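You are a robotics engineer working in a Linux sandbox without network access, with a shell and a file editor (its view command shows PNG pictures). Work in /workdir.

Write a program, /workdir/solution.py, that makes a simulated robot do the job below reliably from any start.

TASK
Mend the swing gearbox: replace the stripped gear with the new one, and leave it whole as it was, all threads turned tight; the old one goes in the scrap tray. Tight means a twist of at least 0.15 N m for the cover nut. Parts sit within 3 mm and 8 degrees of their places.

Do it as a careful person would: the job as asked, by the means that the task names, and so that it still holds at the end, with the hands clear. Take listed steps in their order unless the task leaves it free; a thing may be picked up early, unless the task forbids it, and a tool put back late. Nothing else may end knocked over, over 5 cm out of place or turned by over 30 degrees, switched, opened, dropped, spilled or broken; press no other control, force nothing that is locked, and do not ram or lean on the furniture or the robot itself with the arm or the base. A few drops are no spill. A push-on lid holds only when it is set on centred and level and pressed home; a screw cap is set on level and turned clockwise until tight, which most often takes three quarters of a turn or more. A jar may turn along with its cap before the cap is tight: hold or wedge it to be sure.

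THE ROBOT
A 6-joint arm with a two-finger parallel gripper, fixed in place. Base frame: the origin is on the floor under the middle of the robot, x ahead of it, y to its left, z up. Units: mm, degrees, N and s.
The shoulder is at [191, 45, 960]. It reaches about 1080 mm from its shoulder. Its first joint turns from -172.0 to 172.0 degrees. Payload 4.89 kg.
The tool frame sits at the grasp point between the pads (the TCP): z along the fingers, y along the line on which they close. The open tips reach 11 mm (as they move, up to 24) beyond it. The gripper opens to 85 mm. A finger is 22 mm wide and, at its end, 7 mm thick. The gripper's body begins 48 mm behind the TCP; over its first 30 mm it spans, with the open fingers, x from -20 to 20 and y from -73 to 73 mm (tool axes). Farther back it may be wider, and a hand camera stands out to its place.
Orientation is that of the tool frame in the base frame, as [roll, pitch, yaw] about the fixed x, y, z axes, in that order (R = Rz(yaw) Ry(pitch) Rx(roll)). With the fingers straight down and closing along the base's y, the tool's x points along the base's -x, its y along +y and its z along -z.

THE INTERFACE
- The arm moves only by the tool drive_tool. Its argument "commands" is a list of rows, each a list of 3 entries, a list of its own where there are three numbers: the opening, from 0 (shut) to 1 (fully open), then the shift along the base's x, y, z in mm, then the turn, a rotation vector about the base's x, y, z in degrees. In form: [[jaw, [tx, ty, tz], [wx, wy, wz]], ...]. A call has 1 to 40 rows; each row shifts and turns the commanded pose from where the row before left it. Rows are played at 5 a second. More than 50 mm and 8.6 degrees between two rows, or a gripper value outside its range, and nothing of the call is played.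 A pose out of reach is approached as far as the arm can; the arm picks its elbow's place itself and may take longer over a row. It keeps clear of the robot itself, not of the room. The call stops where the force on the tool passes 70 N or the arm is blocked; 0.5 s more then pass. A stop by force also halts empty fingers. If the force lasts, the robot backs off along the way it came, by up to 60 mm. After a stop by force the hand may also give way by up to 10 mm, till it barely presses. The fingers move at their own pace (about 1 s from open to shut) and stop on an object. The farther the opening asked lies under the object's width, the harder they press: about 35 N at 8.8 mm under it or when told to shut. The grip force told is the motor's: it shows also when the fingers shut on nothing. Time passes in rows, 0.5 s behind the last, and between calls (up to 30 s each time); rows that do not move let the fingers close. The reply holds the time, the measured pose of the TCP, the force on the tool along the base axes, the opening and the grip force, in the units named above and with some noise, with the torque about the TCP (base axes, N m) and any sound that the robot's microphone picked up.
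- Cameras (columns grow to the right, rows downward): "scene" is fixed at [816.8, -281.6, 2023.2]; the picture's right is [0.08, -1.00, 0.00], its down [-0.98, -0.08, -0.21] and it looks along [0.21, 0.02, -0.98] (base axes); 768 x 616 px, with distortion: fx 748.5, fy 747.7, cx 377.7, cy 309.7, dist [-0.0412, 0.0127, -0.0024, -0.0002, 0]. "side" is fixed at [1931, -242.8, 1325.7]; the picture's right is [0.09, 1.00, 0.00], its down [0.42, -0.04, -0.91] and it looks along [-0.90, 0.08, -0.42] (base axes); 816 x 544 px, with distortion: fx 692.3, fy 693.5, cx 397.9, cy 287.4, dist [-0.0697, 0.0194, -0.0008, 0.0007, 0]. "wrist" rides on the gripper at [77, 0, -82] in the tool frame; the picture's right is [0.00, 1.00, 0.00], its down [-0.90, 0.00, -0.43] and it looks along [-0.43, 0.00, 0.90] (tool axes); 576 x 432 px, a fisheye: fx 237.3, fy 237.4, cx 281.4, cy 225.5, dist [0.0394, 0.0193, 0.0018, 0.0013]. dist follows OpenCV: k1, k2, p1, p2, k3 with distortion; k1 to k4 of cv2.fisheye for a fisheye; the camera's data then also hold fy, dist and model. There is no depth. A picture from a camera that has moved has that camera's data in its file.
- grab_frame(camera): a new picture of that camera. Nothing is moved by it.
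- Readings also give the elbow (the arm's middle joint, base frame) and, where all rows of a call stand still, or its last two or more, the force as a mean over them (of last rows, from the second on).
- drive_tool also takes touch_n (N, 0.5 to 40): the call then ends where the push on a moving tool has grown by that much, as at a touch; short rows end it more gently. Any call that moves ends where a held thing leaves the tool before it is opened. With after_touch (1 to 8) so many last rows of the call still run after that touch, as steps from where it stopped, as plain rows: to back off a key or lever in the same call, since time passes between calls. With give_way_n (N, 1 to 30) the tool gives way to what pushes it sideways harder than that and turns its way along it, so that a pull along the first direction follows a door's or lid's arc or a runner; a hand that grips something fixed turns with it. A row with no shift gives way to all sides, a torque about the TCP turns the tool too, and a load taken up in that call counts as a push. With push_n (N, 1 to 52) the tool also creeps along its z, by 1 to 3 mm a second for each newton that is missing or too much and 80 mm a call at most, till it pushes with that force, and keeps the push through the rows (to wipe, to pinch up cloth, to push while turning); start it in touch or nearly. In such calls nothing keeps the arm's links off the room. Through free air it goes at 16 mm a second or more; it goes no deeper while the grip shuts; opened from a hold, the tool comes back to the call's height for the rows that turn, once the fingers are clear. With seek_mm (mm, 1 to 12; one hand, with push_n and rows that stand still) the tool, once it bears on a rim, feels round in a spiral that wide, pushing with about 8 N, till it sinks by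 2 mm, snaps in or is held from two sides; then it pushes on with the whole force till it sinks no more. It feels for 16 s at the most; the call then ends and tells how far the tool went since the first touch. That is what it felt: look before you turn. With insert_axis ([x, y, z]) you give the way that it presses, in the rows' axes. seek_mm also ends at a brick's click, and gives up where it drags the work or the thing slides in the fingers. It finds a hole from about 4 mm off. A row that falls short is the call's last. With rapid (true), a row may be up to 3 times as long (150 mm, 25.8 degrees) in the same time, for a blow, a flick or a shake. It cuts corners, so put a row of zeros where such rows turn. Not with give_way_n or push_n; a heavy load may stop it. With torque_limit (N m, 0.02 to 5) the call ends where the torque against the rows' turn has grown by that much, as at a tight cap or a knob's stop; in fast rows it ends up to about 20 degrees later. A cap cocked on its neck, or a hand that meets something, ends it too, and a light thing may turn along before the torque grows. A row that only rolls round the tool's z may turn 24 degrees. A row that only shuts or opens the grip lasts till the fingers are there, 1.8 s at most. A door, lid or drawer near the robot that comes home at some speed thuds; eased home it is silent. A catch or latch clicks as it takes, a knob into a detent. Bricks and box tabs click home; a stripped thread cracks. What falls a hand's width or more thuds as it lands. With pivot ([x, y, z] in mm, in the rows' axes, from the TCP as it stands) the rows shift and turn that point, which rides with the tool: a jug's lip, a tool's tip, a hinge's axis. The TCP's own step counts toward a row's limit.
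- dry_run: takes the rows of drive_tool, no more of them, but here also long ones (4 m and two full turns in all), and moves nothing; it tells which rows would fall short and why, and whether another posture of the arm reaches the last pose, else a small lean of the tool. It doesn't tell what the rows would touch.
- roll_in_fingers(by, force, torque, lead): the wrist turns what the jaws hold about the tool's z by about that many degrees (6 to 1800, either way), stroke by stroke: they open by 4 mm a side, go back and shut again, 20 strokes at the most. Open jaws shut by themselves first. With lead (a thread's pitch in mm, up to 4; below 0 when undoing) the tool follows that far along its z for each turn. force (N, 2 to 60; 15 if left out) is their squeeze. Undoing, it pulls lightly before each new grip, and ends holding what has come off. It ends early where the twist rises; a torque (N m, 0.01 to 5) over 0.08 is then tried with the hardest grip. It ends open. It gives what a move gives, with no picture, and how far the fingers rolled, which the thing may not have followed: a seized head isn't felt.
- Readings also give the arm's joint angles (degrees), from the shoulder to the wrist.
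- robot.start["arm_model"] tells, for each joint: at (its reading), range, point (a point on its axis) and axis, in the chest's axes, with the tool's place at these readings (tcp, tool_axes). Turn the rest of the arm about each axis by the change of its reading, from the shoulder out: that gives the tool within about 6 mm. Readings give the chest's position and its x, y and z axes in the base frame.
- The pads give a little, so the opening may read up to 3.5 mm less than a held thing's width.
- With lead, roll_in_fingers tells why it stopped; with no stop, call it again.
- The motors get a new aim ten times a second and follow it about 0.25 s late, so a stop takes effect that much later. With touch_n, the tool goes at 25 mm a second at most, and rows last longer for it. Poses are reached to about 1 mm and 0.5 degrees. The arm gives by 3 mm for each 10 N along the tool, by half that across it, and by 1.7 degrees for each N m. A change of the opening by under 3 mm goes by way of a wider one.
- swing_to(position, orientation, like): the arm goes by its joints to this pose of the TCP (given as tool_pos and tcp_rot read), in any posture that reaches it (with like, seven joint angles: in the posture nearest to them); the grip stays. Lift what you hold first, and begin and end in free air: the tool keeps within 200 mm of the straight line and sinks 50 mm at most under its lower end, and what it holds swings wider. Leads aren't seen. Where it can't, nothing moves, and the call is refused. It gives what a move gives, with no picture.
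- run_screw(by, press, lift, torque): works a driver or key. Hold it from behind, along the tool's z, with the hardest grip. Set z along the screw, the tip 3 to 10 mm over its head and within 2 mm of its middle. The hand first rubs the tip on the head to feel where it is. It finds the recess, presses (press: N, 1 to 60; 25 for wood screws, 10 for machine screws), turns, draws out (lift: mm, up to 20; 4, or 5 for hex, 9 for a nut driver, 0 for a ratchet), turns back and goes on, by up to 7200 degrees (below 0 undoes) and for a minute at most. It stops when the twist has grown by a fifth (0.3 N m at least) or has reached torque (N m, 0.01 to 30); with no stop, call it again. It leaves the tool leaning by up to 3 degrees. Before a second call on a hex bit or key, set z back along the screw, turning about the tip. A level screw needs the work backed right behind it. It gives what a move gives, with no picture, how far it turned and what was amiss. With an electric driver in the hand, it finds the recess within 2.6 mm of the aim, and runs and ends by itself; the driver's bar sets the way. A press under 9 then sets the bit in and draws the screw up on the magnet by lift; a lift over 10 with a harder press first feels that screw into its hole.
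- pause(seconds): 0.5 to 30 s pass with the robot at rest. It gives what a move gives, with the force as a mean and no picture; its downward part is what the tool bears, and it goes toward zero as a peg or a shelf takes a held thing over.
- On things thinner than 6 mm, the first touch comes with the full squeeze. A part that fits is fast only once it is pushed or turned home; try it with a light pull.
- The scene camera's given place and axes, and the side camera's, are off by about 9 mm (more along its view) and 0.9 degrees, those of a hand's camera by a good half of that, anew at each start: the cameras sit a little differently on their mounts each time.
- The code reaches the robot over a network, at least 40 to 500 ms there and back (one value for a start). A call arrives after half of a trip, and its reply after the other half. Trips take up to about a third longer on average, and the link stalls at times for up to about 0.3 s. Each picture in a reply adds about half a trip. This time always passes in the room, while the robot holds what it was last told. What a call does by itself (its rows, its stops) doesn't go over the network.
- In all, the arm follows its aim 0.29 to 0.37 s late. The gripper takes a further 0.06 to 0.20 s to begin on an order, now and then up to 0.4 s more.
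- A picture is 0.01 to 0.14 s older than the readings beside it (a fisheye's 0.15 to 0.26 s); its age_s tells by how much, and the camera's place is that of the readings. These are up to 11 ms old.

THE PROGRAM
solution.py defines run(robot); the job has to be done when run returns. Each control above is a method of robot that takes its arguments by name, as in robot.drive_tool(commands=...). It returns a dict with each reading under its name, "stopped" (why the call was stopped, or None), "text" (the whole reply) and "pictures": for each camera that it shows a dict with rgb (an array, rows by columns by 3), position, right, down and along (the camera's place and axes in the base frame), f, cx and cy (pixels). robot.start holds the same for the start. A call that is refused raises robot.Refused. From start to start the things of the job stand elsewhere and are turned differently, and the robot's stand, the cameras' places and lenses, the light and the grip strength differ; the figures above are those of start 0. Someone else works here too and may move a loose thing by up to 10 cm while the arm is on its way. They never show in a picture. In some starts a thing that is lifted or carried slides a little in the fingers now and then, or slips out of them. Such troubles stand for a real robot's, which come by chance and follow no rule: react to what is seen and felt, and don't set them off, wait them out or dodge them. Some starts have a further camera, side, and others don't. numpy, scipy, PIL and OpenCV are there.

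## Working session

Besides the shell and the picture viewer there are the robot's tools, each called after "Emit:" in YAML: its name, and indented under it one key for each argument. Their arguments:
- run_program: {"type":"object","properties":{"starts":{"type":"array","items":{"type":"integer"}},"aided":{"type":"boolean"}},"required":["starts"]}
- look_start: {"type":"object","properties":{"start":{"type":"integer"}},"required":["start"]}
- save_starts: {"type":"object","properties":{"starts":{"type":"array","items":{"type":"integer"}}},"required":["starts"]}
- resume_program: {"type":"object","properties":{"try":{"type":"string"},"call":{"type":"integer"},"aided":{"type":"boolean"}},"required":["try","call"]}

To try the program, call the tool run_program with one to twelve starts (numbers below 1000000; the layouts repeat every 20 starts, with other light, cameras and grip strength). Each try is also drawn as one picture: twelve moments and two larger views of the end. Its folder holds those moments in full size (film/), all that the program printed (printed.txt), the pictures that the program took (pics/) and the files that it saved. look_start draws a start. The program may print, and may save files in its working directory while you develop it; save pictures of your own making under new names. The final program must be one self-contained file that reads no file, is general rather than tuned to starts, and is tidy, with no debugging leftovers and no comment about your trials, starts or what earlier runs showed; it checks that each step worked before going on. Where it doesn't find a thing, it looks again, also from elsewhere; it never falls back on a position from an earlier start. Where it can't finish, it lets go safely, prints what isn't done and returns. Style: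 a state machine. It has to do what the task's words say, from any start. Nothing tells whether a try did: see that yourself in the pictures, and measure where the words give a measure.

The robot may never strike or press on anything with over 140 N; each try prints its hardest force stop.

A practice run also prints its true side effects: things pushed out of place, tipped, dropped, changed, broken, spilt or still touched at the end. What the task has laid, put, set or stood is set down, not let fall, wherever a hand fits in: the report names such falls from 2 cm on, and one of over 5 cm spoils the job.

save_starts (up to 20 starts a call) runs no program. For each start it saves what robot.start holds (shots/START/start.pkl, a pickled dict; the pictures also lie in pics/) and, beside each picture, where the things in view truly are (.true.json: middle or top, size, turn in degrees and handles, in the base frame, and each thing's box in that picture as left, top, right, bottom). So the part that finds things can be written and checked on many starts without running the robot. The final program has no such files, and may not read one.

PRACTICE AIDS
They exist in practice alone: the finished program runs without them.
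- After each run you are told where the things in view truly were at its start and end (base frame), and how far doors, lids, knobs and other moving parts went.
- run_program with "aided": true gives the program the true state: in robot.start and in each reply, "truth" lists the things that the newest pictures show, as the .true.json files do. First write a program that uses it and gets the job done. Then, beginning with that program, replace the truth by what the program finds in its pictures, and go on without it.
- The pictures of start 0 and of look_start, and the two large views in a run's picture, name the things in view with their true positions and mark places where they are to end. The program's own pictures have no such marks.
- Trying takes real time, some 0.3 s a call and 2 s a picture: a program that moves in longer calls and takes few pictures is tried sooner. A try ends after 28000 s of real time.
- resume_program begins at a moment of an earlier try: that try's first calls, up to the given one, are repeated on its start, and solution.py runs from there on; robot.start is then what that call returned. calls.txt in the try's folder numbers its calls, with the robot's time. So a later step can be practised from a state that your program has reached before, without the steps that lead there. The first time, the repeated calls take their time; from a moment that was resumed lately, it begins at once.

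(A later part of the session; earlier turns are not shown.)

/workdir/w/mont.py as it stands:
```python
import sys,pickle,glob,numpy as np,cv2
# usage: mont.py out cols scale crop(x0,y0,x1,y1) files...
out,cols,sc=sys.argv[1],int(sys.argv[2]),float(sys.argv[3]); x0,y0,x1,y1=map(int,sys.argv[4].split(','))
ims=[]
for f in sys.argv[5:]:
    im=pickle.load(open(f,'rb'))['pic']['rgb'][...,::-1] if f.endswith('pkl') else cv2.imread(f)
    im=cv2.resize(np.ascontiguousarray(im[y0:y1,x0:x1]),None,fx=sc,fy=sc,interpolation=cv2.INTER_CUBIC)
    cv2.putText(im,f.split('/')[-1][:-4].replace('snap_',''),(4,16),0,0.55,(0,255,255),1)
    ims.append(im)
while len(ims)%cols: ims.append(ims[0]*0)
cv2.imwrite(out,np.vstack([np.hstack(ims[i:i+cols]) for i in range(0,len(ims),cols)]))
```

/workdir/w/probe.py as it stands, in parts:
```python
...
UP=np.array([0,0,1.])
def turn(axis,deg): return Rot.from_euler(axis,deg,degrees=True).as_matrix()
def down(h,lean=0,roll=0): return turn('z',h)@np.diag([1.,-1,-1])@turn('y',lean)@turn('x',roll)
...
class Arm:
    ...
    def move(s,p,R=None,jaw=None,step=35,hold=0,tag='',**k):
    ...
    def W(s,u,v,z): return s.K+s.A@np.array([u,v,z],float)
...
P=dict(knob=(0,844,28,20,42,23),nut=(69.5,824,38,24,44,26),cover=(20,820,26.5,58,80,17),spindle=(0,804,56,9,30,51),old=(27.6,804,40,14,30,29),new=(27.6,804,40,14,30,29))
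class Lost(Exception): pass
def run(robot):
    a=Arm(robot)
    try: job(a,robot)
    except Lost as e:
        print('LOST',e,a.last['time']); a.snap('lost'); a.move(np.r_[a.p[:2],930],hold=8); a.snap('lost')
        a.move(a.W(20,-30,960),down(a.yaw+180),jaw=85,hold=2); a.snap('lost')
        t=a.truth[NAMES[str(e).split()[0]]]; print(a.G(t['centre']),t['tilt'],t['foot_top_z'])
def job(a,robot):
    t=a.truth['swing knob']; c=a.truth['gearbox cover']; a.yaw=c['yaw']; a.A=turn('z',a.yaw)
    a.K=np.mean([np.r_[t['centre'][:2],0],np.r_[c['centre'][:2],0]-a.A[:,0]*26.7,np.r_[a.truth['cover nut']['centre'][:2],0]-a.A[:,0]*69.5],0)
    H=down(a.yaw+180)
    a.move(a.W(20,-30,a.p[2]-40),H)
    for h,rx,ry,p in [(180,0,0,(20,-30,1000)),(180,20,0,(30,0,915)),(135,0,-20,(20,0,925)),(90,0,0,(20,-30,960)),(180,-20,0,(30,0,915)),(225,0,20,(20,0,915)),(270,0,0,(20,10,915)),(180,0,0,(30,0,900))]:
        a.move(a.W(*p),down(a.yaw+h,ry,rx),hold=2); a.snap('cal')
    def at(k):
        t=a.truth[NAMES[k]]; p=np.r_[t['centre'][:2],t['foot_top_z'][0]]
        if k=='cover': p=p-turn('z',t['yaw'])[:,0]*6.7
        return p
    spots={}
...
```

Emit:
run_program:
  starts: [4,5,6,7,8,9,10,11,12,13,14,15]
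  aided: true

```text
start 4: the program ran to its end; ended at 311 s after 90 calls; force stops 0; side effects: none; picture: runs/014_start4/film.png
truly, at the start (base frame, mm): new gear middle [764.0, -330.0, 774.0], turned 2.0 degrees; clutch spindle middle [773.0, -195.0, 829.0], turned 45.0 degrees; gearbox cover middle [792.0, -176.0, 828.0], turned 45.0 degrees; cover nut middle [822.0, -146.0, 837.0], turned 45.0 degrees; swing knob middle [773.0, -195.0, 855.0], turned 45.0 degrees; scrap top [897.0, -90.0, 764.0], turned -71.0 degrees; woven basket middle [585.0, 87.0, 809.0], turned -135.0 degrees; cream fan top cover middle [368.0, 110.0, 817.0], turned -65.0 degrees; cream fan stator middle [368.0, 110.0, 837.0], turned -65.0 degrees; cream fan bottom cover middle [368.0, 110.0, 778.0], turned -65.0 degrees; steel mesh middle [693.0, 226.0, 762.0], turned -135.0 degrees; steel bush middle [471.0, 293.0, 770.0], turned -135.0 degrees; insulating tape middle [566.0, -99.0, 769.0], turned -135.0 degrees; winding wire spool middle [597.0, 335.0, 787.0], turned -135.0 degrees; paint brush middle [757.0, 50.0, 768.0], turned -127.0 degrees; wire brush middle [774.0, -25.0, 780.0], turned -138.0 degrees
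truly, at the end (base frame, mm): new gear middle [764.0, -330.0, 774.0], turned 2.0 degrees; clutch spindle middle [666.0, -140.0, 785.0], turned 75.0 degrees; gearbox cover middle [857.0, -265.0, 768.0], turned 46.0 degrees; cover nut middle [628.0, -178.0, 773.0], turned 43.0 degrees; swing knob middle [930.0, -187.0, 771.0], turned 45.0 degrees; stripped gear middle [793.0, -176.0, 818.0], turned 45.0 degrees; scrap top [897.0, -90.0, 764.0], turned -71.0 degrees; wire brush middle [774.0, -25.0, 780.0], turned -138.0 degrees; scrap tray middle [897.0, -90.0, 771.0], turned -71.0 degrees; paint brush middle [757.0, 50.0, 768.0], turned -127.0 degrees; insulating tape middle [566.0, -99.0, 769.0], turned -135.0 degrees; woven basket middle [585.0, 87.0, 809.0], turned -135.0 degrees
truly, parts that move: tare key slides from 0 (shut) to 2 (open) mm: -0 at the start, -0 to -0 on the way, -0 at the end
knob lowered in hand [-0.2 -0.   0.5] tilt 2 43.3
nut lifted in hand [ 0.6 -0.6  2.2] tilt 0 251.8
spindle lowered in hand [ 1.1 -2.  22.9] tilt 0 304.6
LOST spindle lowered 304.6
[-36.8 114.6 785. ] 0 [760.0, 811.0]

start 5: the program ran to its end; ended at 669 s after 242 calls; force stops 0; side effects: none; picture: runs/014_start5/film.png
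truly, at the start (base frame, mm): new gear middle [775.0, -346.0, 774.0], turned 84.0 degrees; clutch spindle middle [738.0, -231.0, 829.0], turned 45.0 degrees; gearbox cover middle [757.0, -212.0, 828.0], turned 45.0 degrees; cover nut middle [787.0, -182.0, 837.0], turned 45.0 degrees; swing knob middle [738.0, -231.0, 855.0], turned 45.0 degrees; scrap top [882.0, -122.0, 764.0], turned 48.0 degrees; woven basket middle [549.0, 52.0, 809.0], turned -135.0 degrees; cream fan top cover middle [332.0, 75.0, 817.0], turned -65.0 degrees; cream fan stator middle [332.0, 75.0, 837.0], turned -65.0 degrees; steel mesh middle [658.0, 191.0, 762.0], turned -135.0 degrees; paint brush middle [721.0, 14.0, 768.0], turned -127.0 degrees; cream fan bottom cover middle [332.0, 75.0, 778.0], turned -65.0 degrees; insulating tape middle [530.0, -134.0, 769.0], turned -135.0 degrees; wire brush middle [739.0, -60.0, 780.0], turned -138.0 degrees; winding wire spool middle [562.0, 300.0, 787.0], turned -135.0 degrees; steel bush middle [435.0, 258.0, 770.0], turned -135.0 degrees
truly, at the end (base frame, mm): new gear middle [758.0, -211.0, 818.0], turned 83.0 degrees; clutch spindle middle [738.0, -231.0, 829.0], turned 45.0 degrees; gearbox cover middle [757.0, -212.0, 828.0], turned 45.0 degrees; cover nut middle [787.0, -182.0, 837.0], turned 25.0 degrees; swing knob middle [738.0, -231.0, 855.0], turned 46.0 degrees; stripped gear middle [883.0, -121.0, 778.0], turned 45.0 degrees; scrap top [882.0, -122.0, 764.0], turned 48.0 degrees; wire brush middle [739.0, -60.0, 780.0], turned -138.0 degrees; scrap tray middle [882.0, -122.0, 771.0], turned 48.0 degrees; paint brush middle [721.0, 14.0, 768.0], turned -127.0 degrees; insulating tape middle [530.0, -134.0, 769.0],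 turned -135.0 degrees; woven basket middle [549.0, 52.0, 809.0], turned -135.0 degrees
truly, parts that move: tare key slides from 0 (shut) to 2 (open) mm: -0 at the start, -0 to -0 on the way, -0 at the end
nut lifted in hand [0.  0.1 1.7] tilt 2 251.6
nut lowered in hand [0.5 0.4 1.2] tilt 2 257.2
cover lifted in hand [-0.5  0.4  2.1] tilt 0 275.8
cover lowered in hand [-0.4 -0.2  2.3] tilt 0 280.4
done 668.9

start 6: the program ran to its end; ended at 733 s after 241 calls; force stops 0; side effects: none; picture: runs/014_start6/film.png
truly, at the start (base frame, mm): new gear middle [824.0, -220.0, 774.0], turned 21.0 degrees; gearbox cover middle [792.0, -106.0, 828.0], turned 45.0 degrees; cover nut middle [822.0, -76.0, 837.0], turned 45.0 degrees; swing knob middle [773.0, -125.0, 855.0], turned 45.0 degrees; scrap top [917.0, -16.0, 764.0], turned 48.0 degrees; insulating tape middle [566.0, -28.0, 769.0], turned -135.0 degrees; wire brush middle [774.0, 46.0, 780.0], turned -138.0 degrees; woven basket middle [585.0, 158.0, 809.0], turned -135.0 degrees
truly, at the end (base frame, mm): new gear middle [793.0, -105.0, 818.0], turned 20.0 degrees; gearbox cover middle [792.0, -106.0, 828.0], turned 45.0 degrees; cover nut middle [822.0, -75.0, 837.0], turned 26.0 degrees; swing knob middle [773.0, -125.0, 855.0], turned 45.0 degrees; stripped gear middle [917.0, -17.0, 778.0], turned 45.0 degrees; scrap top [917.0, -16.0, 764.0], turned 48.0 degrees; wire brush middle [774.0, 46.0, 780.0], turned -138.0 degrees; scrap tray middle [917.0, -16.0, 771.0], turned 48.0 degrees; paint brush middle [757.0, 120.0, 768.0], turned -127.0 degrees; insulating tape middle [566.0, -28.0, 769.0], turned -135.0 degrees; woven basket middle [585.0, 158.0, 809.0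], turned -135.0 degrees
truly, parts that move: tare key slides from 0 (shut) to 2 (open) mm: -0 at the start, -0 to -0 on the way, -0 at the end
nut lifted in hand [0.2 0.3 2.7] tilt 1 264.9
nut lowered in hand [0.4 0.2 2.7] tilt 1 271.1
done 732.2

start 7: the program ran to its end; ended at 767 s after 244 calls; force stops 0; side effects: none; picture: runs/014_start7/film.png
truly, at the start (base frame, mm): new gear middle [843.0, -148.0, 774.0], turned -19.0 degrees; gearbox cover middle [722.0, -106.0, 828.0], turned 45.0 degrees; cover nut middle [752.0, -76.0, 837.0], turned 45.0 degrees; swing knob middle [703.0, -125.0, 855.0], turned 45.0 degrees; scrap top [846.0, -16.0, 764.0], turned 48.0 degrees; insulating tape middle [495.0, -28.0, 769.0], turned -135.0 degrees
truly, at the end (base frame, mm): new gear middle [722.0, -105.0, 818.0], turned -22.0 degrees; gearbox cover middle [721.0, -105.0, 828.0], turned 45.0 degrees; cover nut middle [752.0, -76.0, 837.0], turned 19.0 degrees; swing knob middle [703.0, -125.0, 855.0], turned 45.0 degrees; stripped gear middle [847.0, -16.0, 778.0], turned 32.0 degrees; scrap top [846.0, -16.0, 764.0], turned 48.0 degrees; wire brush middle [704.0, 46.0, 780.0], turned -138.0 degrees; scrap tray middle [846.0, -16.0, 771.0], turned 48.0 degrees; paint brush middle [686.0, 120.0, 768.0], turned -127.0 degrees; insulating tape middle [495.0, -28.0, 769.0], turned -135.0 degrees; woven basket middle [514.0, 158.0, 809.0], turned -135.0 degrees
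truly, parts that move: tare key slides from 0 (shut) to 2 (open) mm: -0 at the start, -0 to -0 on the way, -0 at the end
knob lifted in hand [0.9 0.2 1. ] tilt 2 44.1
knob lowered in hand [1.  0.3 1.1] tilt 2 49.7
nut lifted in hand [-0.1  0.4  2.3] tilt 0 264.3
nut lowered in hand [-0.1  0.5  2.1] tilt 1 270.7
cover carried in hand [0.8 0.2 6.8] tilt 0 455.5
cover above in hand [ 0.7 -0.2  7.5] tilt 0 458.0
nut lifted in hand [1.7 0.1 2.2] tilt 0 501.6
nut carried in hand [2.2 0.1 2.3] tilt 0 505.1
nut above in hand [ 1.6 -0.4  2.2] tilt 0 507.6
knob lifted in hand [-0.9 -0.1  2.5] tilt 0 709.8
knob carried in hand [-1.4 -0.1  2.9] tilt 0 712.9
knob above in hand [-1.3 -0.1  2.4] tilt 0 715.2
done 766.7

start 8: the program ran to its end; ended at 787 s after 241 calls; force stops 0; side effects: none; picture: runs/014_start8/film.png
truly, at the start (base frame, mm): new gear middle [740.0, 243.0, 774.0], turned -168.0 degrees; gearbox cover middle [635.0, 386.0, 828.0], turned 90.0 degrees; cover nut middle [635.0, 428.0, 837.0], turned 90.0 degrees; swing knob middle [635.0, 358.0, 855.0], turned 90.0 degrees; scrap top [660.0, 537.0, 764.0], turned 93.0 degrees; bunch of burnt copper wire middle [196.0, 759.0, 879.0], turned -180.0 degrees; winding wire spool middle [136.0, 609.0, 787.0], turned -90.0 degrees; bunch of burnt copper wire middle [234.0, 759.0, 879.0], turned -90.0 degrees; winder crank middle [213.0, 776.0, 867.0], turned to 0.0 degrees (shut 0.0, open 360.0); steel bush middle [76.0, 490.0, 770.0], turned -90.0 degrees; bunch of burnt copper wire middle [196.0, 797.0, 879.0], turned 90.0 degrees; bunch of burnt copper wire middle [234.0, 797.0, 879.0], turned 0.0 degrees; woven basket middle [302.0, 425.0, 809.0], turned -90.0 degrees; steel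 pin middle [73.0, 639.0, 762.0], turned 60.0 degrees; steel wedge strip middle [165.0, 672.0, 761.0], turned -32.0 degrees; steel pin middle [98.0, 665.0, 762.0], turned 40.0 degrees
truly, at the end (base frame, mm): gearbox cover middle [635.0, 386.0, 828.0], turned 90.0 degrees; cover nut middle [635.0, 428.0, 837.0], turned 71.0 degrees; swing knob middle [635.0, 359.0, 855.0], turned 90.0 degrees; stripped gear middle [660.0, 537.0, 778.0], turned 90.0 degrees; scrap top [660.0, 537.0, 764.0], turned 93.0 degrees; wire brush middle [515.0, 480.0, 780.0], turned -93.0 degrees; scrap tray middle [660.0, 537.0, 771.0], turned 93.0 degrees; paint brush middle [450.0, 520.0, 768.0], turned -82.0 degrees; insulating tape middle [420.0, 280.0, 769.0], turned -90.0 degrees; woven basket middle [302.0, 425.0, 809.0], turned -90.0 degrees
truly, parts that move: winder crank turns from 0 (shut) to 360 (open) degrees: 0 at the start, 0 to 0 on the way, 0 at the end; tare key slides from 0 (shut) to 2 (open) mm: -0 at the start, -0 to -0 on the way, -0 at the end; top drawer slides from 0 (shut) to 340 (open) mm: 12 at the start, 12 to 12 on the way, 12 at the end
done 785.8

start 9: the program ran to its end; ended at 365 s after 126 calls; force stops 0; side effects: none; picture: runs/014_start9/film.png
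truly, at the start (base frame, mm): new gear middle [809.0, -317.0, 774.0], turned -150.0 degrees; clutch spindle middle [738.0, -231.0, 829.0], turned 45.0 degrees; gearbox cover middle [757.0, -212.0, 828.0], turned 45.0 degrees; cover nut middle [787.0, -182.0, 837.0], turned 45.0 degrees; swing knob middle [738.0, -231.0, 855.0], turned 45.0 degrees; scrap top [849.0, -114.0, 764.0], turned -146.0 degrees; woven basket middle [549.0, 52.0, 809.0], turned -135.0 degrees; insulating tape middle [530.0, -134.0, 769.0], turned -135.0 degrees; wire brush middle [739.0, -60.0, 780.0], turned -138.0 degrees; paint brush middle [721.0, 14.0, 768.0], turned -127.0 degrees; cream fan top cover middle [332.0, 75.0, 817.0], turned -65.0 degrees; cream fan stator middle [332.0, 75.0, 837.0], turned -65.0 degrees; steel mesh middle [658.0, 191.0, 762.0], turned -135.0 degrees; cream fan bottom cover middle [332.0, 75.0, 778.0], turned -65.0 degrees; winding wire spool middle [562.0, 300.0, 787.0], turned -135.0 degrees; steel bush middle [435.0, 258.0, 770.0], turned -135.0 degrees
truly, at the end (base frame, mm): new gear middle [809.0, -318.0, 774.0], turned -161.0 degrees; clutch spindle middle [633.0, -174.0, 785.0], turned 45.0 degrees; gearbox cover middle [889.0, -238.0, 768.0], turned 45.0 degrees; cover nut middle [752.0, -342.0, 773.0], turned 45.0 degrees; swing knob middle [593.0, -213.0, 771.0], turned 45.0 degrees; stripped gear middle [848.0, -116.0, 778.0], turned 45.0 degrees; scrap top [849.0, -114.0, 764.0], turned -146.0 degrees; scrap tray middle [849.0, -114.0, 771.0], turned -146.0 degrees; wire brush middle [739.0, -60.0, 780.0], turned -138.0 degrees; paint brush middle [721.0, 14.0, 768.0], turned -127.0 degrees; insulating tape middle [530.0, -134.0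, 769.0], turned -135.0 degrees; woven basket middle [549.0, 52.0, 809.0], turned -135.0 degrees
truly, parts that move: tare key slides from 0 (shut) to 2 (open) mm: -0 at the start, -0 to -0 on the way, -0 at the end
nut lifted in hand [-0.4 -0.2  3.2] tilt 1 255.7
nut lowered in hand [-0.9 -0.1  3.1] tilt 1 261.3
cover lifted in hand [ 0.8 -0.   2.1] tilt 0 281.9
new lifted in hand [ -0.1   1.3 105. ] tilt 0 361.3
LOST new lifted 361.3
[ -11.3 -111.7  774. ] 0 [760.0, 789.0]

start 10: the program ran to its end; ended at 685 s after 241 calls; force stops 0; side effects: none; picture: runs/014_start10/film.png
truly, at the start (base frame, mm): new gear middle [784.0, -296.0, 774.0], turned -168.0 degrees; gearbox cover middle [792.0, -106.0, 828.0], turned 45.0 degrees; cover nut middle [822.0, -76.0, 837.0], turned 45.0 degrees; swing knob middle [773.0, -125.0, 855.0], turned 45.0 degrees; scrap top [884.0, -165.0, 764.0], turned 140.0 degrees; insulating tape middle [566.0, -28.0, 769.0], turned -135.0 degrees; woven basket middle [585.0, 158.0, 809.0], turned -135.0 degrees; wire brush middle [774.0, 46.0, 780.0], turned -138.0 degrees; cream fan top cover middle [368.0, 181.0, 817.0], turned -65.0 degrees; paint brush middle [757.0, 120.0, 768.0], turned -127.0 degrees; cream fan stator middle [368.0, 181.0, 837.0], turned -65.0 degrees; cream fan bottom cover middle [368.0, 181.0, 778.0], turned -65.0 degrees
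truly, at the end (base frame, mm): new gear middle [793.0, -105.0, 818.0], turned -163.0 degrees; gearbox cover middle [793.0, -106.0, 828.0], turned 45.0 degrees; cover nut middle [822.0, -76.0, 837.0], turned 17.0 degrees; swing knob middle [773.0, -125.0, 855.0], turned 45.0 degrees; stripped gear middle [884.0, -166.0, 778.0], turned 46.0 degrees; scrap top [884.0, -165.0, 764.0], turned 140.0 degrees; scrap tray middle [884.0, -165.0, 771.0], turned 140.0 degrees; wire brush middle [774.0, 46.0, 780.0], turned -138.0 degrees; paint brush middle [757.0, 120.0, 768.0], turned -127.0 degrees; insulating tape middle [566.0, -28.0, 769.0], turned -135.0 degrees; woven basket middle [585.0, 158.0, 809.0], turned -135.0 degrees
truly, parts that move: tare key slides from 0 (shut) to 2 (open) mm: -0 at the start, -0 to -0 on the way, -0 at the end
nut lowered in hand [-0.7 -0.4  2.1] tilt 1 265.4
cover lifted in hand [-0.5 -0.4  4.8] tilt 1 424.9
cover carried in hand [-0.4  0.3  5. ] tilt 1 427.8
cover above in hand [-0.5 -0.5  5.7] tilt 1 429.9
done 684.6

start 11: the program ran to its end; ended at 735 s after 242 calls; force stops 0; side effects: none; picture: runs/014_start11/film.png
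truly, at the start (base frame, mm): new gear middle [589.0, 510.0, 774.0], turned 92.0 degrees; gearbox cover middle [635.0, 386.0, 828.0], turned 90.0 degrees; cover nut middle [635.0, 428.0, 837.0], turned 90.0 degrees; swing knob middle [635.0, 358.0, 855.0], turned 90.0 degrees; scrap top [711.0, 490.0, 764.0], turned -56.0 degrees
truly, at the end (base frame, mm): new gear middle [635.0, 386.0, 818.0], turned 91.0 degrees; gearbox cover middle [635.0, 385.0, 828.0], turned 90.0 degrees; cover nut middle [635.0, 428.0, 837.0], turned 66.0 degrees; swing knob middle [635.0, 359.0, 855.0], turned 90.0 degrees; stripped gear middle [709.0, 490.0, 778.0], turned 91.0 degrees; scrap top [711.0, 490.0, 764.0], turned -56.0 degrees; scrap tray middle [711.0, 490.0, 771.0], turned -56.0 degrees; wire brush middle [515.0, 480.0, 780.0], turned -93.0 degrees; paint brush middle [450.0, 520.0, 768.0], turned -82.0 degrees; insulating tape middle [420.0, 280.0, 769.0], turned -90.0 degrees; woven basket middle [302.0, 425.0, 809.0], turned -90.0 degrees
truly, parts that move: tare key slides from 0 (shut) to 2 (open) mm: -0 at the start, -0 to -0 on the way, -0 at the end; top drawer slides from 0 (shut) to 340 (open) mm: 12 at the start, 12 to 12 on the way, 12 at the end
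nut lifted in hand [ 0.1 -0.1  2.3] tilt 1 263.6
nut lowered in hand [-0.5 -0.3  2. ] tilt 2 269.8
done 734.3

start 12: the program ran to its end; ended at 663 s after 243 calls; force stops 0; side effects: none; picture: runs/014_start12/film.png
truly, at the start (base frame, mm): new gear middle [710.0, 384.0, 774.0], turned 34.0 degrees; clutch spindle middle [585.0, 358.0, 829.0], turned 90.0 degrees; gearbox cover middle [585.0, 385.0, 828.0], turned 90.0 degrees; cover nut middle [585.0, 428.0, 837.0], turned 90.0 degrees; swing knob middle [585.0, 358.0, 855.0], turned 90.0 degrees; scrap top [610.0, 537.0, 764.0], turned 93.0 degrees; bunch of burnt copper wire middle [184.0, 759.0, 879.0], turned -90.0 degrees; woven basket middle [252.0, 425.0, 809.0], turned -90.0 degrees; bunch of burnt copper wire middle [146.0, 759.0, 879.0], turned 180.0 degrees; winding wire spool middle [86.0, 609.0, 787.0], turned -90.0 degrees; steel mesh middle [230.0, 600.0, 762.0], turned -90.0 degrees; winder crank middle [164.0, 776.0, 867.0], turned to 0.0 degrees (shut 0.0, open 360.0); bunch of burnt copper wire middle [184.0, 797.0, 879.0], turned 0.0 degrees; bunch of burnt copper wire middle [146.0, 797.0, 879.0], turned 90.0 degrees; turn counter middle [209.0, 758.0, 827.0], turned to 0.0 degrees (shut 0.0, open 360.0); steel wedge strip middle [115.0, 672.0, 761.0], turned -32.0 degrees
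truly, at the end (base frame, mm): new gear middle [585.0, 386.0, 818.0], turned 25.0 degrees; clutch spindle middle [585.0, 358.0, 829.0], turned 86.0 degrees; gearbox cover middle [585.0, 386.0, 828.0], turned 90.0 degrees; cover nut middle [585.0, 428.0, 837.0], turned 51.0 degrees; swing knob middle [585.0, 358.0, 855.0], turned 89.0 degrees; stripped gear middle [612.0, 538.0, 778.0], turned 90.0 degrees; scrap top [610.0, 537.0, 764.0], turned 93.0 degrees; wire brush middle [465.0, 480.0, 780.0], turned -93.0 degrees; scrap tray middle [610.0, 537.0, 771.0], turned 93.0 degrees; paint brush middle [400.0, 520.0, 768.0], turned -82.0 degrees; insulating tape middle [370.0, 280.0, 769.0], turned -90.0 degrees; woven basket middle [252.0, 425.0, 809.0], turned -90.0 degrees
truly, parts that move: winder crank turns from 0 (shut) to 360 (open) degrees: 0 at the start, 0 to 0 on the way, 0 at the end; turn counter turns from 0 (shut) to 360 (open) degrees: 0 at the start, 0 to 0 on the way, 0 at the end; tare key slides from 0 (shut) to 2 (open) mm: -0 at the start, -0 to -0 on the way, -0 at the end
done 662.7

start 13: the program ran to its end; ended at 396 s after 147 calls; force stops 0; side effects: none; picture: runs/014_start13/film.png
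truly, at the start (base frame, mm): new gear middle [958.0, -203.0, 774.0], turned 47.0 degrees; gearbox cover middle [898.0, -141.0, 828.0], turned 45.0 degrees; cover nut middle [928.0, -111.0, 837.0], turned 45.0 degrees; swing knob middle [879.0, -160.0, 855.0], turned 45.0 degrees; scrap top [1023.0, -51.0, 764.0], turned 48.0 degrees
truly, at the end (base frame, mm): new gear middle [899.0, -140.0, 818.0], turned 108.0 degrees; clutch spindle middle [772.0, -104.0, 785.0], turned 32.0 degrees; gearbox cover middle [948.0, -6.0, 768.0], turned 45.0 degrees; cover nut middle [924.0, -259.0, 773.0], turned 45.0 degrees; swing knob middle [898.0, -303.0, 771.0], turned 45.0 degrees; stripped gear middle [1024.0, -54.0, 778.0], turned -3.0 degrees; scrap top [1027.0, -54.0, 764.0], turned 50.0 degrees; wire brush middle [877.0, 14.0, 780.0], turned -136.0 degrees; scrap tray middle [1027.0, -54.0, 771.0], turned 50.0 degrees; paint brush middle [863.0, 85.0, 768.0], turned -127.0 degrees; insulating tape middle [672.0, -64.0, 769.0], turned -135.0 degrees; woven basket middle [691.0, 122.0, 809.0], turned -135.0 degrees
truly, parts that move: tare key slides from 0 (shut) to 2 (open) mm: -0 at the start, -0 to -0 on the way, -0 at the end; top drawer slides from 0 (shut) to 340 (open) mm: 12 at the start, 12 to 12 on the way, 12 at the end
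cover lowered in hand [-1.3  0.4  2.3] tilt 1 283.1
old carried in hand [5.5 0.4 6.2] tilt 16 330.2
old lowered in hand [5.5 0.3 6.5] tilt 16 333.9
new lifted in hand [ 2.6 -0.2  1.3] tilt 0 357.0
new carried in hand [ 2.1 -0.6  1.8] tilt 0 359.9
new above in hand [2.3 0.5 1.1] tilt 0 362.3
spindle lifted in hand [ 2.2 -1.2 88.9] tilt 0 389.9
LOST spindle lifted 389.9
[-36.1 115.3 785. ] 0 [760.0, 811.0]

start 14: the program ran to its end; ended at 708 s after 241 calls; force stops 0; side effects: none; picture: runs/014_start14/film.png
truly, at the start (base frame, mm): new gear middle [795.0, -117.0, 774.0], turned -170.0 degrees; gearbox cover middle [722.0, -35.0, 828.0], turned 45.0 degrees; cover nut middle [752.0, -5.0, 837.0], turned 45.0 degrees; swing knob middle [703.0, -54.0, 855.0], turned 45.0 degrees; scrap top [846.0, 55.0, 764.0], turned 48.0 degrees; cream fan top cover middle [297.0, 252.0, 817.0], turned -65.0 degrees; cream fan stator middle [297.0, 252.0, 837.0], turned -65.0 degrees; cream fan bottom cover middle [297.0, 252.0, 778.0], turned -65.0 degrees; woven basket middle [514.0, 228.0, 809.0], turned -135.0 degrees; steel bush middle [400.0, 434.0, 770.0], turned -135.0 degrees; winding wire spool middle [527.0, 476.0, 787.0], turned -135.0 degrees; steel mesh middle [622.0, 368.0, 762.0], turned -135.0 degrees; insulating tape middle [495.0, 43.0, 769.0], turned -135.0 degrees; steel pin middle [503.0, 542.0, 762.0], turned 15.0 degrees; steel wedge strip middle [592.0, 500.0, 761.0], turned -77.0 degrees; steel pin middle [539.0, 542.0, 762.0], turned -5.0 degrees
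truly, at the end (base frame, mm): new gear middle [722.0, -34.0, 818.0], turned -159.0 degrees; gearbox cover middle [722.0, -35.0, 828.0], turned 45.0 degrees; cover nut middle [752.0, -5.0, 837.0], turned 20.0 degrees; swing knob middle [702.0, -54.0, 855.0], turned 45.0 degrees; stripped gear middle [846.0, 56.0, 778.0], turned 38.0 degrees; scrap top [846.0, 55.0, 764.0], turned 48.0 degrees; wire brush middle [704.0, 117.0, 780.0], turned -138.0 degrees; scrap tray middle [846.0, 55.0, 771.0], turned 48.0 degrees; paint brush middle [686.0, 191.0, 768.0], turned -127.0 degrees; insulating tape middle [495.0, 43.0, 769.0], turned -135.0 degrees; woven basket middle [514.0, 228.0, 809.0], turned -135.0 degrees
truly, parts that move: tare key slides from 0 (shut) to 2 (open) mm: -0 at the start, -0 to -0 on the way, -0 at the end
cover above in hand [-0.9  0.1  2. ] tilt 0 433.5
done 707.0

start 15: the program ran to its end; ended at 299 s after 77 calls; force stops 0; side effects: none; picture: runs/014_start15/film.png
truly, at the start (base frame, mm): new gear middle [894.0, -224.0, 774.0], turned 123.0 degrees; gearbox cover middle [863.0, -106.0, 828.0], turned 45.0 degrees; cover nut middle [893.0, -76.0, 837.0], turned 45.0 degrees; swing knob middle [844.0, -125.0, 855.0], turned 45.0 degrees; scrap top [988.0, -16.0, 764.0], turned 48.0 degrees; cream fan top cover middle [438.0, 181.0, 817.0], turned -65.0 degrees; woven basket middle [655.0, 158.0, 809.0], turned -135.0 degrees; cream fan stator middle [438.0, 181.0, 837.0], turned -65.0 degrees; cream fan bottom cover middle [438.0, 181.0, 778.0], turned -65.0 degrees; steel bush middle [541.0, 364.0, 770.0], turned -135.0 degrees; winding wire spool middle [668.0, 406.0, 787.0], turned -135.0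 degrees; insulating tape middle [636.0, -28.0, 769.0], turned -135.0 degrees; steel mesh middle [764.0, 297.0, 762.0], turned -135.0 degrees
truly, at the end (base frame, mm): new gear middle [894.0, -224.0, 774.0], turned 123.0 degrees; clutch spindle middle [844.0, -125.0, 829.0], turned 45.0 degrees; gearbox cover middle [945.0, -180.0, 771.0], turned 45.0 degrees; cover nut middle [700.0, -106.0, 773.0], turned 44.0 degrees; swing knob middle [866.0, -281.0, 771.0], turned 45.0 degrees; stripped gear middle [864.0, -105.0, 818.0], turned 45.0 degrees; scrap top [988.0, -16.0, 764.0], turned 48.0 degrees; wire brush middle [845.0, 46.0, 780.0], turned -138.0 degrees; scrap tray middle [988.0, -16.0, 771.0], turned 48.0 degrees; paint brush middle [827.0, 120.0, 768.0], turned -127.0 degrees; insulating tape middle [636.0, -28.0, 769.0], turned -135.0 degrees; woven basket middle [655.0, 158.0, 809.0], turned -135.0 degrees
truly, parts that move: tare key slides from 0 (shut) to 2 (open) mm: -0 at the start, -0 to -0 on the way, -0 at the end; top drawer slides from 0 (shut) to 340 (open) mm: 12 at the start, 12 to 12 on the way, 12 at the end
LOST cover parked 293.9
[  32.5 -110.3  771. ] 3 [760.0, 783.0]
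```

```bash
cd /workdir; for s in 4 9 13 15; do echo == $s; grep -v '^      ' runs/014_start$s/log.txt | cut -c1-330 | sed -e 's/ j [-0-9. ]*\[[^]]*\]//' | tail -17; done; grep -h heard runs/01[34]_start*/log.txt | grep -o "^[a-z]* \|heard[^']*" | paste - - | sort | uniq -c
```

```text
== 4
over t 291.8 p [  0.    1.7 904. ] h -180.0 F [0.3, -0.2, 1.0] op 30.6 0.0 ['mean force: [-0.31, 0.28, -0.35]']
SNAP 25 spindle_over
 t 293.5 p [ -0.1   0.3 871.5] h -180.0 F [0.3, 0.4, -0.2] op 30.6 0.0 []
down t 294.9 p [  1.1  -0.6 859.2] h -180.0 F [0.4, -0.5, -0.8] op 30.6 0.1 []
grip t 296.5 p [  1.1  -0.6 859.3] h -180.0 F [-0.1, 1.1, -0.8] op 8.6 31.9 ['mean force: [-0.02, -0.28, -0.01]']
SNAP 26 spindle_grip
pull t 298.8 p [  0.9  -0.6 871.7] h -180.0 F [0.4, -0.3, -1.0] op 8.6 31.4 []
lift t 300.6 p [  1.5   0.1 903.9] h 179.9 F [0.2, 0.8, -0.5] op 8.6 31.4 ['mean force: [-0.02, -0.08, 0.15]']
SNAP 27 spindle_lifted
carry t 302.6 p [-36.2 113.  902.5] h 179.9 F [-0.3, -0.9, 0.4] op 8.6 31.6 []
lower t 304.6 p [-35.7 116.5 838.9] h -180.0 F [-0.1, 0.1, 0.7] op 0.1 25.7 ['mean force: [0.37, -0.28, -0.96]', 'stopped in row 7: the held thing left the tool; the commanded pose is now the measured one']
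SNAP 28 spindle_lowered
SNAP 29 lost
 t 308.1 p [-35.6 114.6 928.8] h 179.9 F [0.3, -0.2, -0.1] op 0.1 25.8 ['mean force: [-0.24, 0.05, -0.01]']
SNAP 30 lost
 t 310.5 p [ 17.5 -27.8 959.5] h 179.9 F [0.8, -0.3, 0.2] op 85.5 0.0 ['mean force: [0.69, -0.24, 0.64]']
SNAP 31 lost
== 9
 t 348.8 p [ 30.7   4.2 904.1] h -180.0 F [-0.9, 1.1, 0.5] op 29.7 0.0 ['mean force: [-0.36, -0.55, -0.03]']
SNAP 36 empty
over t 351.2 p [ -15.6 -112.6  903.7] h -180.0 F [0.5, 0.0, 0.4] op 29.7 0.1 ['mean force: [0.49, -0.43, 0.22]']
SNAP 37 new_over
near t 353.4 p [  -7.1 -109.7  829.5] h -180.0 F [1.4, 0.1, -0.5] op 29.7 0.1 ['mean force: [0.14, 0.18, -0.17]']
SNAP 38 new_near
 t 354.9 p [ -10.  -113.1  811.8] h -180.0 F [-0.3, 0.2, 0.1] op 29.7 0.1 []
down t 356.4 p [ -10.  -110.9  799.9] h -180.0 F [-0.6, -0.1, 0.4] op 29.7 0.3 []
grip t 358.1 p [  -9.9 -110.9  799.8] h -180.0 F [-0.5, -0.4, 0.0] op 13.6 41.0 ['mean force: [-0.15, 0.08, -0.05]']
SNAP 39 new_grip
lift t 361.3 p [ -10.7 -113.1  905. ] h -180.0 F [-0.4, -0.2, 0.8] op 0.0 33.0 ['mean force: [-0.41, -0.07, 0.33]']
SNAP 40 new_lifted
SNAP 41 lost
 t 362.7 p [ -10.7 -113.   904.4] h 180.0 F [0.2, -0.2, 0.0] op 0.0 33.0 ['stopped in row 1: the held thing left the tool; the commanded pose is now the measured one']
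SNAP 42 lost
 t 364.9 p [ 22.9 -28.2 960.4] h -180.0 F [-0.3, 0.5, 0.6] op 85.1 0.1 ['mean force: [-0.52, 0.52, 0.04]']
SNAP 43 lost
== 13
 t 377.2 p [ 46.    0.9 904. ] h -179.8 F [0.7, 0.1, -0.1] op 29.9 0.0 ['mean force: [0.0, -0.11, 0.31]']
SNAP 44 new_fitted
over t 379.7 p [-39.9 113.1 903.8] h 179.7 F [-0.7, 0.0, 0.3] op 29.9 0.1 ['mean force: [-0.47, 0.23, -0.43]']
SNAP 45 spindle_over
near t 381.6 p [-36.7 114.2 844.9] h -179.8 F [1.4, 0.4, 0.4] op 29.9 0.1 ['mean force: [0.1, 0.03, -0.56]']
SNAP 46 spindle_near
 t 383.2 p [-34.1 117.6 830.8] h 179.7 F [0.2, -0.3, 0.4] op 29.9 0.0 []
down t 384.8 p [-34.1 115.9 815.7] h -179.8 F [0.0, 0.1, 0.1] op 29.9 0.1 []
grip t 386.8 p [-34.1 115.9 815.7] h -179.8 F [0.1, -1.2, 0.0] op 8.6 41.1 ['mean force: [0.2, -0.05, 0.02]']
SNAP 47 spindle_grip
lift t 389.9 p [-34.1 116.2 904.9] h -179.8 F [-0.5, -1.2, 0.4] op 0.0 31.7 ['mean force: [0.02, 0.24, -0.05]', 'stopped in row 8: the held thing left the tool; the commanded pose is now the measured one']
SNAP 48 spindle_lifted
SNAP 49 lost
 t 393.2 p [-35.  115.8 931. ] h -179.8 F [0.3, 0.9, 0.2] op 0.0 31.4 ['mean force: [-0.16, -0.12, 0.11]']
SNAP 50 lost
 t 395.7 p [ 18.7 -31.2 962.1] h -179.7 F [0.3, 0.9, 0.2] op 85.3 0.1 ['mean force: [-0.18, 0.04, 0.64]']
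SNAP 51 lost
== 15
grip t 279.2 p [ 19.5   0.1 846.8] h -179.9 F [0.0, 0.1, -0.3] op 58.2 42.3 ['mean force: [-0.06, 0.09, 0.27]']
SNAP 21 cover_grip
pull t 281.4 p [ 19.9   0.5 858.7] h 180.0 F [0.0, 0.6, -0.1] op 58.2 42.7 []
lift t 283.4 p [ 19.8   0.4 905. ] h 180.0 F [-0.3, -0.1, -0.4] op 58.2 42.2 ['mean force: [-0.23, -0.19, 0.16]']
SNAP 22 cover_lifted
carry t 285.4 p [  25.  -110.5  905.5] h -179.9 F [-0.4, -0.3, 0.4] op 58.2 42.3 []
lower t 288.0 p [  25.3 -109.5  803.9] h -179.9 F [-0.1, 0.4, 0.3] op 58.2 41.9 ['mean force: [0.23, -0.04, -0.59]']
SNAP 23 cover_lowered
set t 290.7 p [  25.4 -110.4  792.8] h -179.9 F [-0.8, -0.4, 2.0] op 58.2 42.4 ["stopped in row 9: the force on the tool changed by as much as was asked; the commanded pose now lies on the row's line, as far along as the tool got"]
grip t 292.1 p [  25.4 -110.4  792.9] h -179.9 F [0.0, 0.5, -0.8] op 80.2 0.1 ['mean force: [0.24, 0.05, 0.07]']
 t 293.9 p [  25.1 -110.4  827.9] h -179.9 F [-0.3, -0.2, -0.1] op 80.2 0.2 ['mean force: [-0.24, 0.23, 0.34]']
SNAP 24 cover_parked
SNAP 25 lost
 t 297.2 p [  25.  -110.   929.1] h -179.9 F [0.4, -0.3, -0.3] op 80.2 0.0 ['mean force: [-0.29, 0.14, 0.23]']
SNAP 26 lost
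 t 299.2 p [ 20.1 -30.1 960.5] h 179.6 F [-0.5, 0.1, -0.4] op 84.9 0.1 ['mean force: [-0.1, 0.03, -0.44]']
SNAP 27 lost
      5 insert 	heard: snap
     16 pull 	heard: pop
      6 seek 	heard: snap
```

```bash
cd /workdir; python3 w/mont.py w/m.png 4 2.6 205,190,355,340 runs/014_start7/snap_*cover_grip.pkl runs/014_start7/snap_*cover_carried.pkl runs/014_start7/snap_*cover_above.pkl  runs/014_start7/snap_*knob_lifted.pkl runs/013_start2/snap_*spindle_grip.pkl runs/013_start2/snap_*spindle_lifted.pkl; grep -A7 'cover_grip\|cover_lifted\|cover_carried\|cover_above\|cover_in' runs/014_start7/log.txt | grep -v 'nut\|knob\|gear \|tray\|spindle' | cut -c1-250 | tail -32
```

```text
SNAP 21 cover_grip
       gearbox cover [ 26.9   0.  828. ] yaw 0.0 tilt 0 [820.0, 837.0]
pull t 291.6 p [ 20.1  -0.6 859.3] h -179.9 F [-0.7, 2.8, -1.6] op 58.0 39.6 j -21.3 -66.4 [-21.3 -66.4 244.6] []
--
SNAP 22 cover_lifted
       gearbox cover [ 26.2  -0.7 886. ] yaw 0.0 tilt 0 [877.0, 895.0]
--
SNAP 55 cover_grip
       gearbox cover [  -3.5 -129.4  768. ] yaw 0.0 tilt 0 [760.0, 777.0]
--
SNAP 56 cover_lifted
       gearbox cover [  -4.2 -130.1  886. ] yaw 0.0 tilt 0 [877.0, 894.0]
--
SNAP 57 cover_carried
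       gearbox cover [ 26.9   1.4 880. ] yaw 0.0 tilt 0 [871.0, 889.0]
--
SNAP 58 cover_above
       gearbox cover [ 26.9   0.  856. ] yaw 0.0 tilt 0 [847.0, 865.0]
--
SNAP 59 cover_in
       gearbox cover [ 27.6   0.7 829. ] yaw 0.0 tilt 0 [820.0, 837.0]
```

View /workdir/w/m.png

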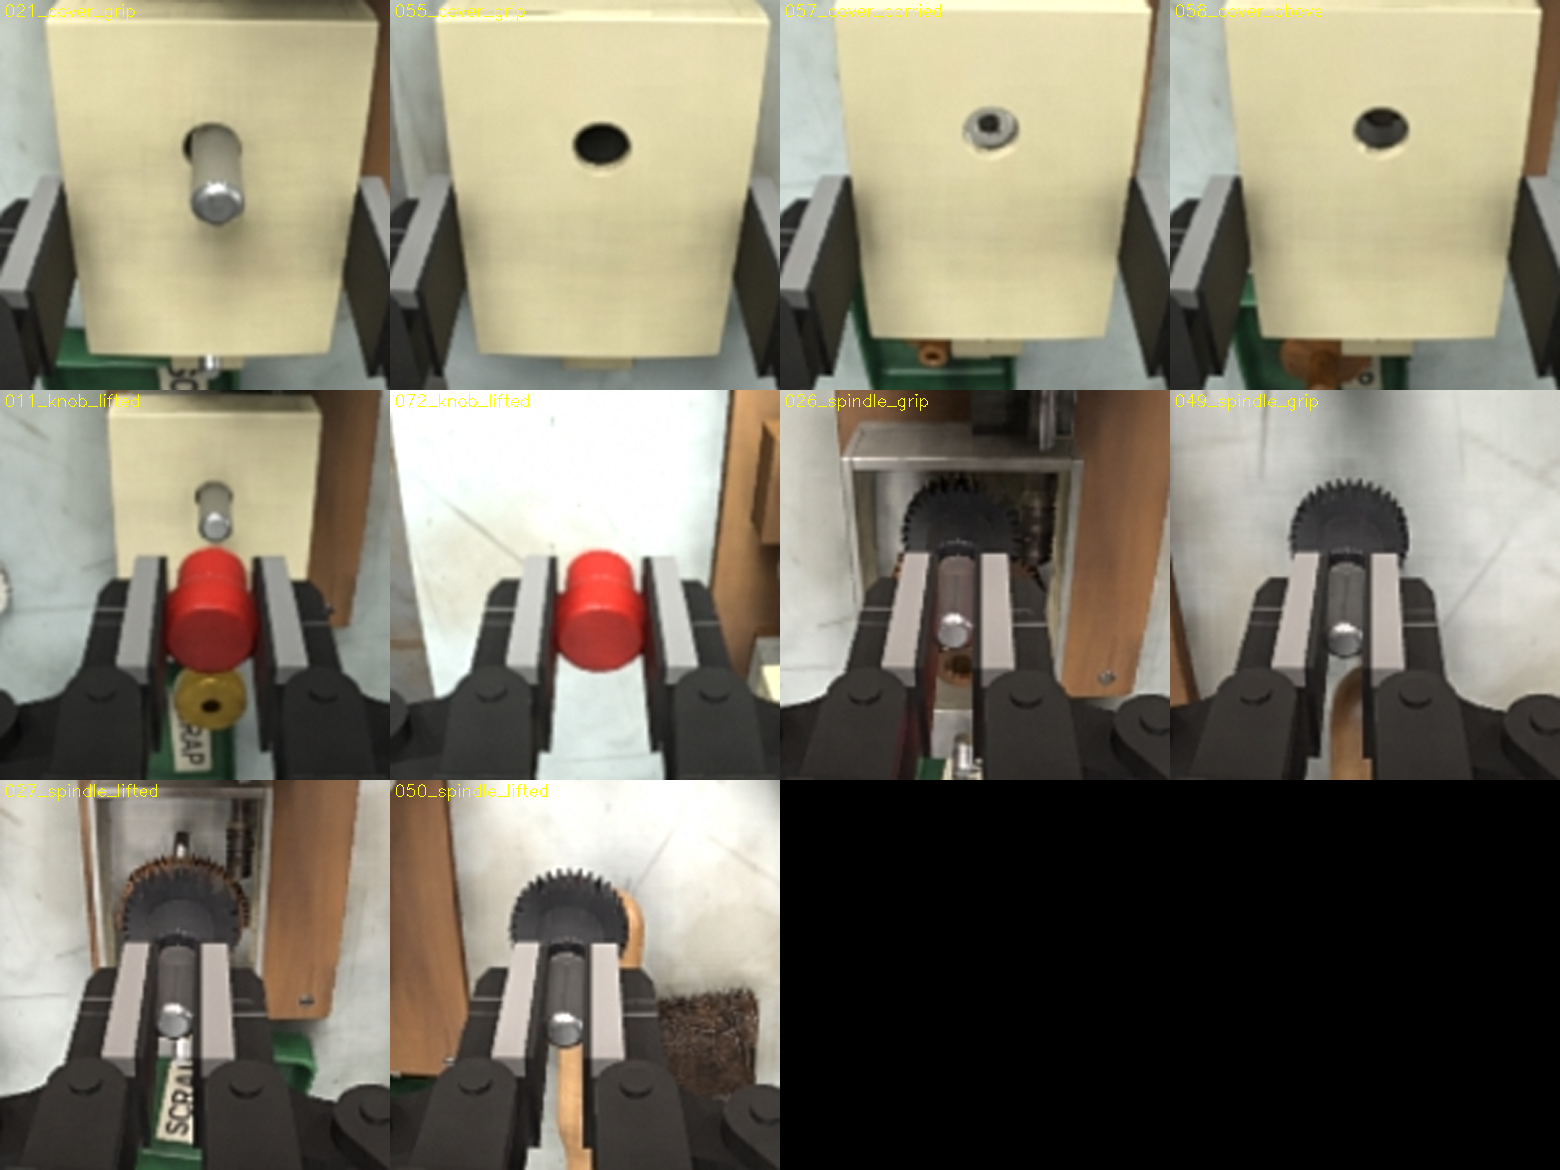

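```bash
cd /workdir; head -c 900 runs/014_start7/calls.txt; python3 - <<'E'
s=open('/workdir/w/probe.py').read()
s=s[:s.index('class Lost')]+'''
def run(robot):
    a=Arm(robot); t=a.truth['swing knob']; c=a.truth['gearbox cover']; a.yaw=c['yaw']; a.A=turn('z',a.yaw); a.K=np.r_[t['centre'][:2],0]
    H=down(a.yaw+180); rng=np.random.default_rng(1); out=[]
    C=[a.p.copy(),a.R.copy()]
    def go(p,R,step,hold,tag):
        mp,mR=a.p,a.R; a.p,a.R=C; d=p-C[0]; a.move(p,R,step=step,hold=hold); C[:]=p,R
        out.append((tag,d,a.p-p,Rot.from_matrix(a.R@R.T).as_rotvec(degrees=True),a.last['joint angles']))
    go(a.W(0,0,1000),H,35,0,'first')
    for i in range(8):
        p=a.W(rng.uniform(-40,70),rng.uniform(-100,100),950)
        go(p,H,30,0,'long'); go(p,H,30,0,'wait')
        go(p-UP*20,H,10,0,'down20'); go(p-UP*30,H,1.5,0,'down10')
        e=a.p-C[0]; go(C[0]-e,H,2,0,'fix'); out[-1]=out[-1]+(a.p-(p-UP*30),)
        go(C[0]-UP*10,H,1.5,0,'then10'); out[-1]=out[-1]+(a.p-(p-UP*40),)
        go(p,H,15,0,'up')
    pickle.dump(out,open('out.pkl','wb'))
'''
open('/workdir/solution.py','w').write(s)
E
```

```text
1 3.4 s drive_tool
2 5.3 s drive_tool
3 5.7 s grab_frame
4 7.8 s drive_tool
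5 8.2 s grab_frame
6 11.5 s drive_tool
7 11.8 s grab_frame
8 15.0 s drive_tool
9 15.4 s grab_frame
10 19.8 s drive_tool
11 20.2 s grab_frame
12 23.5 s drive_tool
13 23.8 s grab_frame
14 27.0 s drive_tool
15 27.3 s grab_frame
16 31.1 s drive_tool
17 31.4 s grab_frame
18 34.0 s drive_tool
19 34.3 s grab_frame
20 35.9 s drive_tool
21 37.7 s drive_tool
22 39.6 s drive_tool
23 39.9 s grab_frame
24 42.3 s drive_tool
25 44.1 s drive_tool
26 44.5 s grab_frame
27 46.8 s drive_tool
28 49.7 s drive_tool
29 50.0 s grab_frame
30 53.7 s drive_tool
31 55.4 s drive_tool
32 57.3 s drive_tool
33 57.6 s grab_frame
34 59.4 s drive_tool
35 62.0 s drive_tool
36 62.4 s grab_frame
37 63.9 s drive_tool
38 65.7 s drive_tool
39 67.6 s drive_tool
40 67.9 s grab_frame
41 132.9 s roll_in_fingers
42 196.9 s roll_in_fingers
43 258.6 s roll_in_f
```

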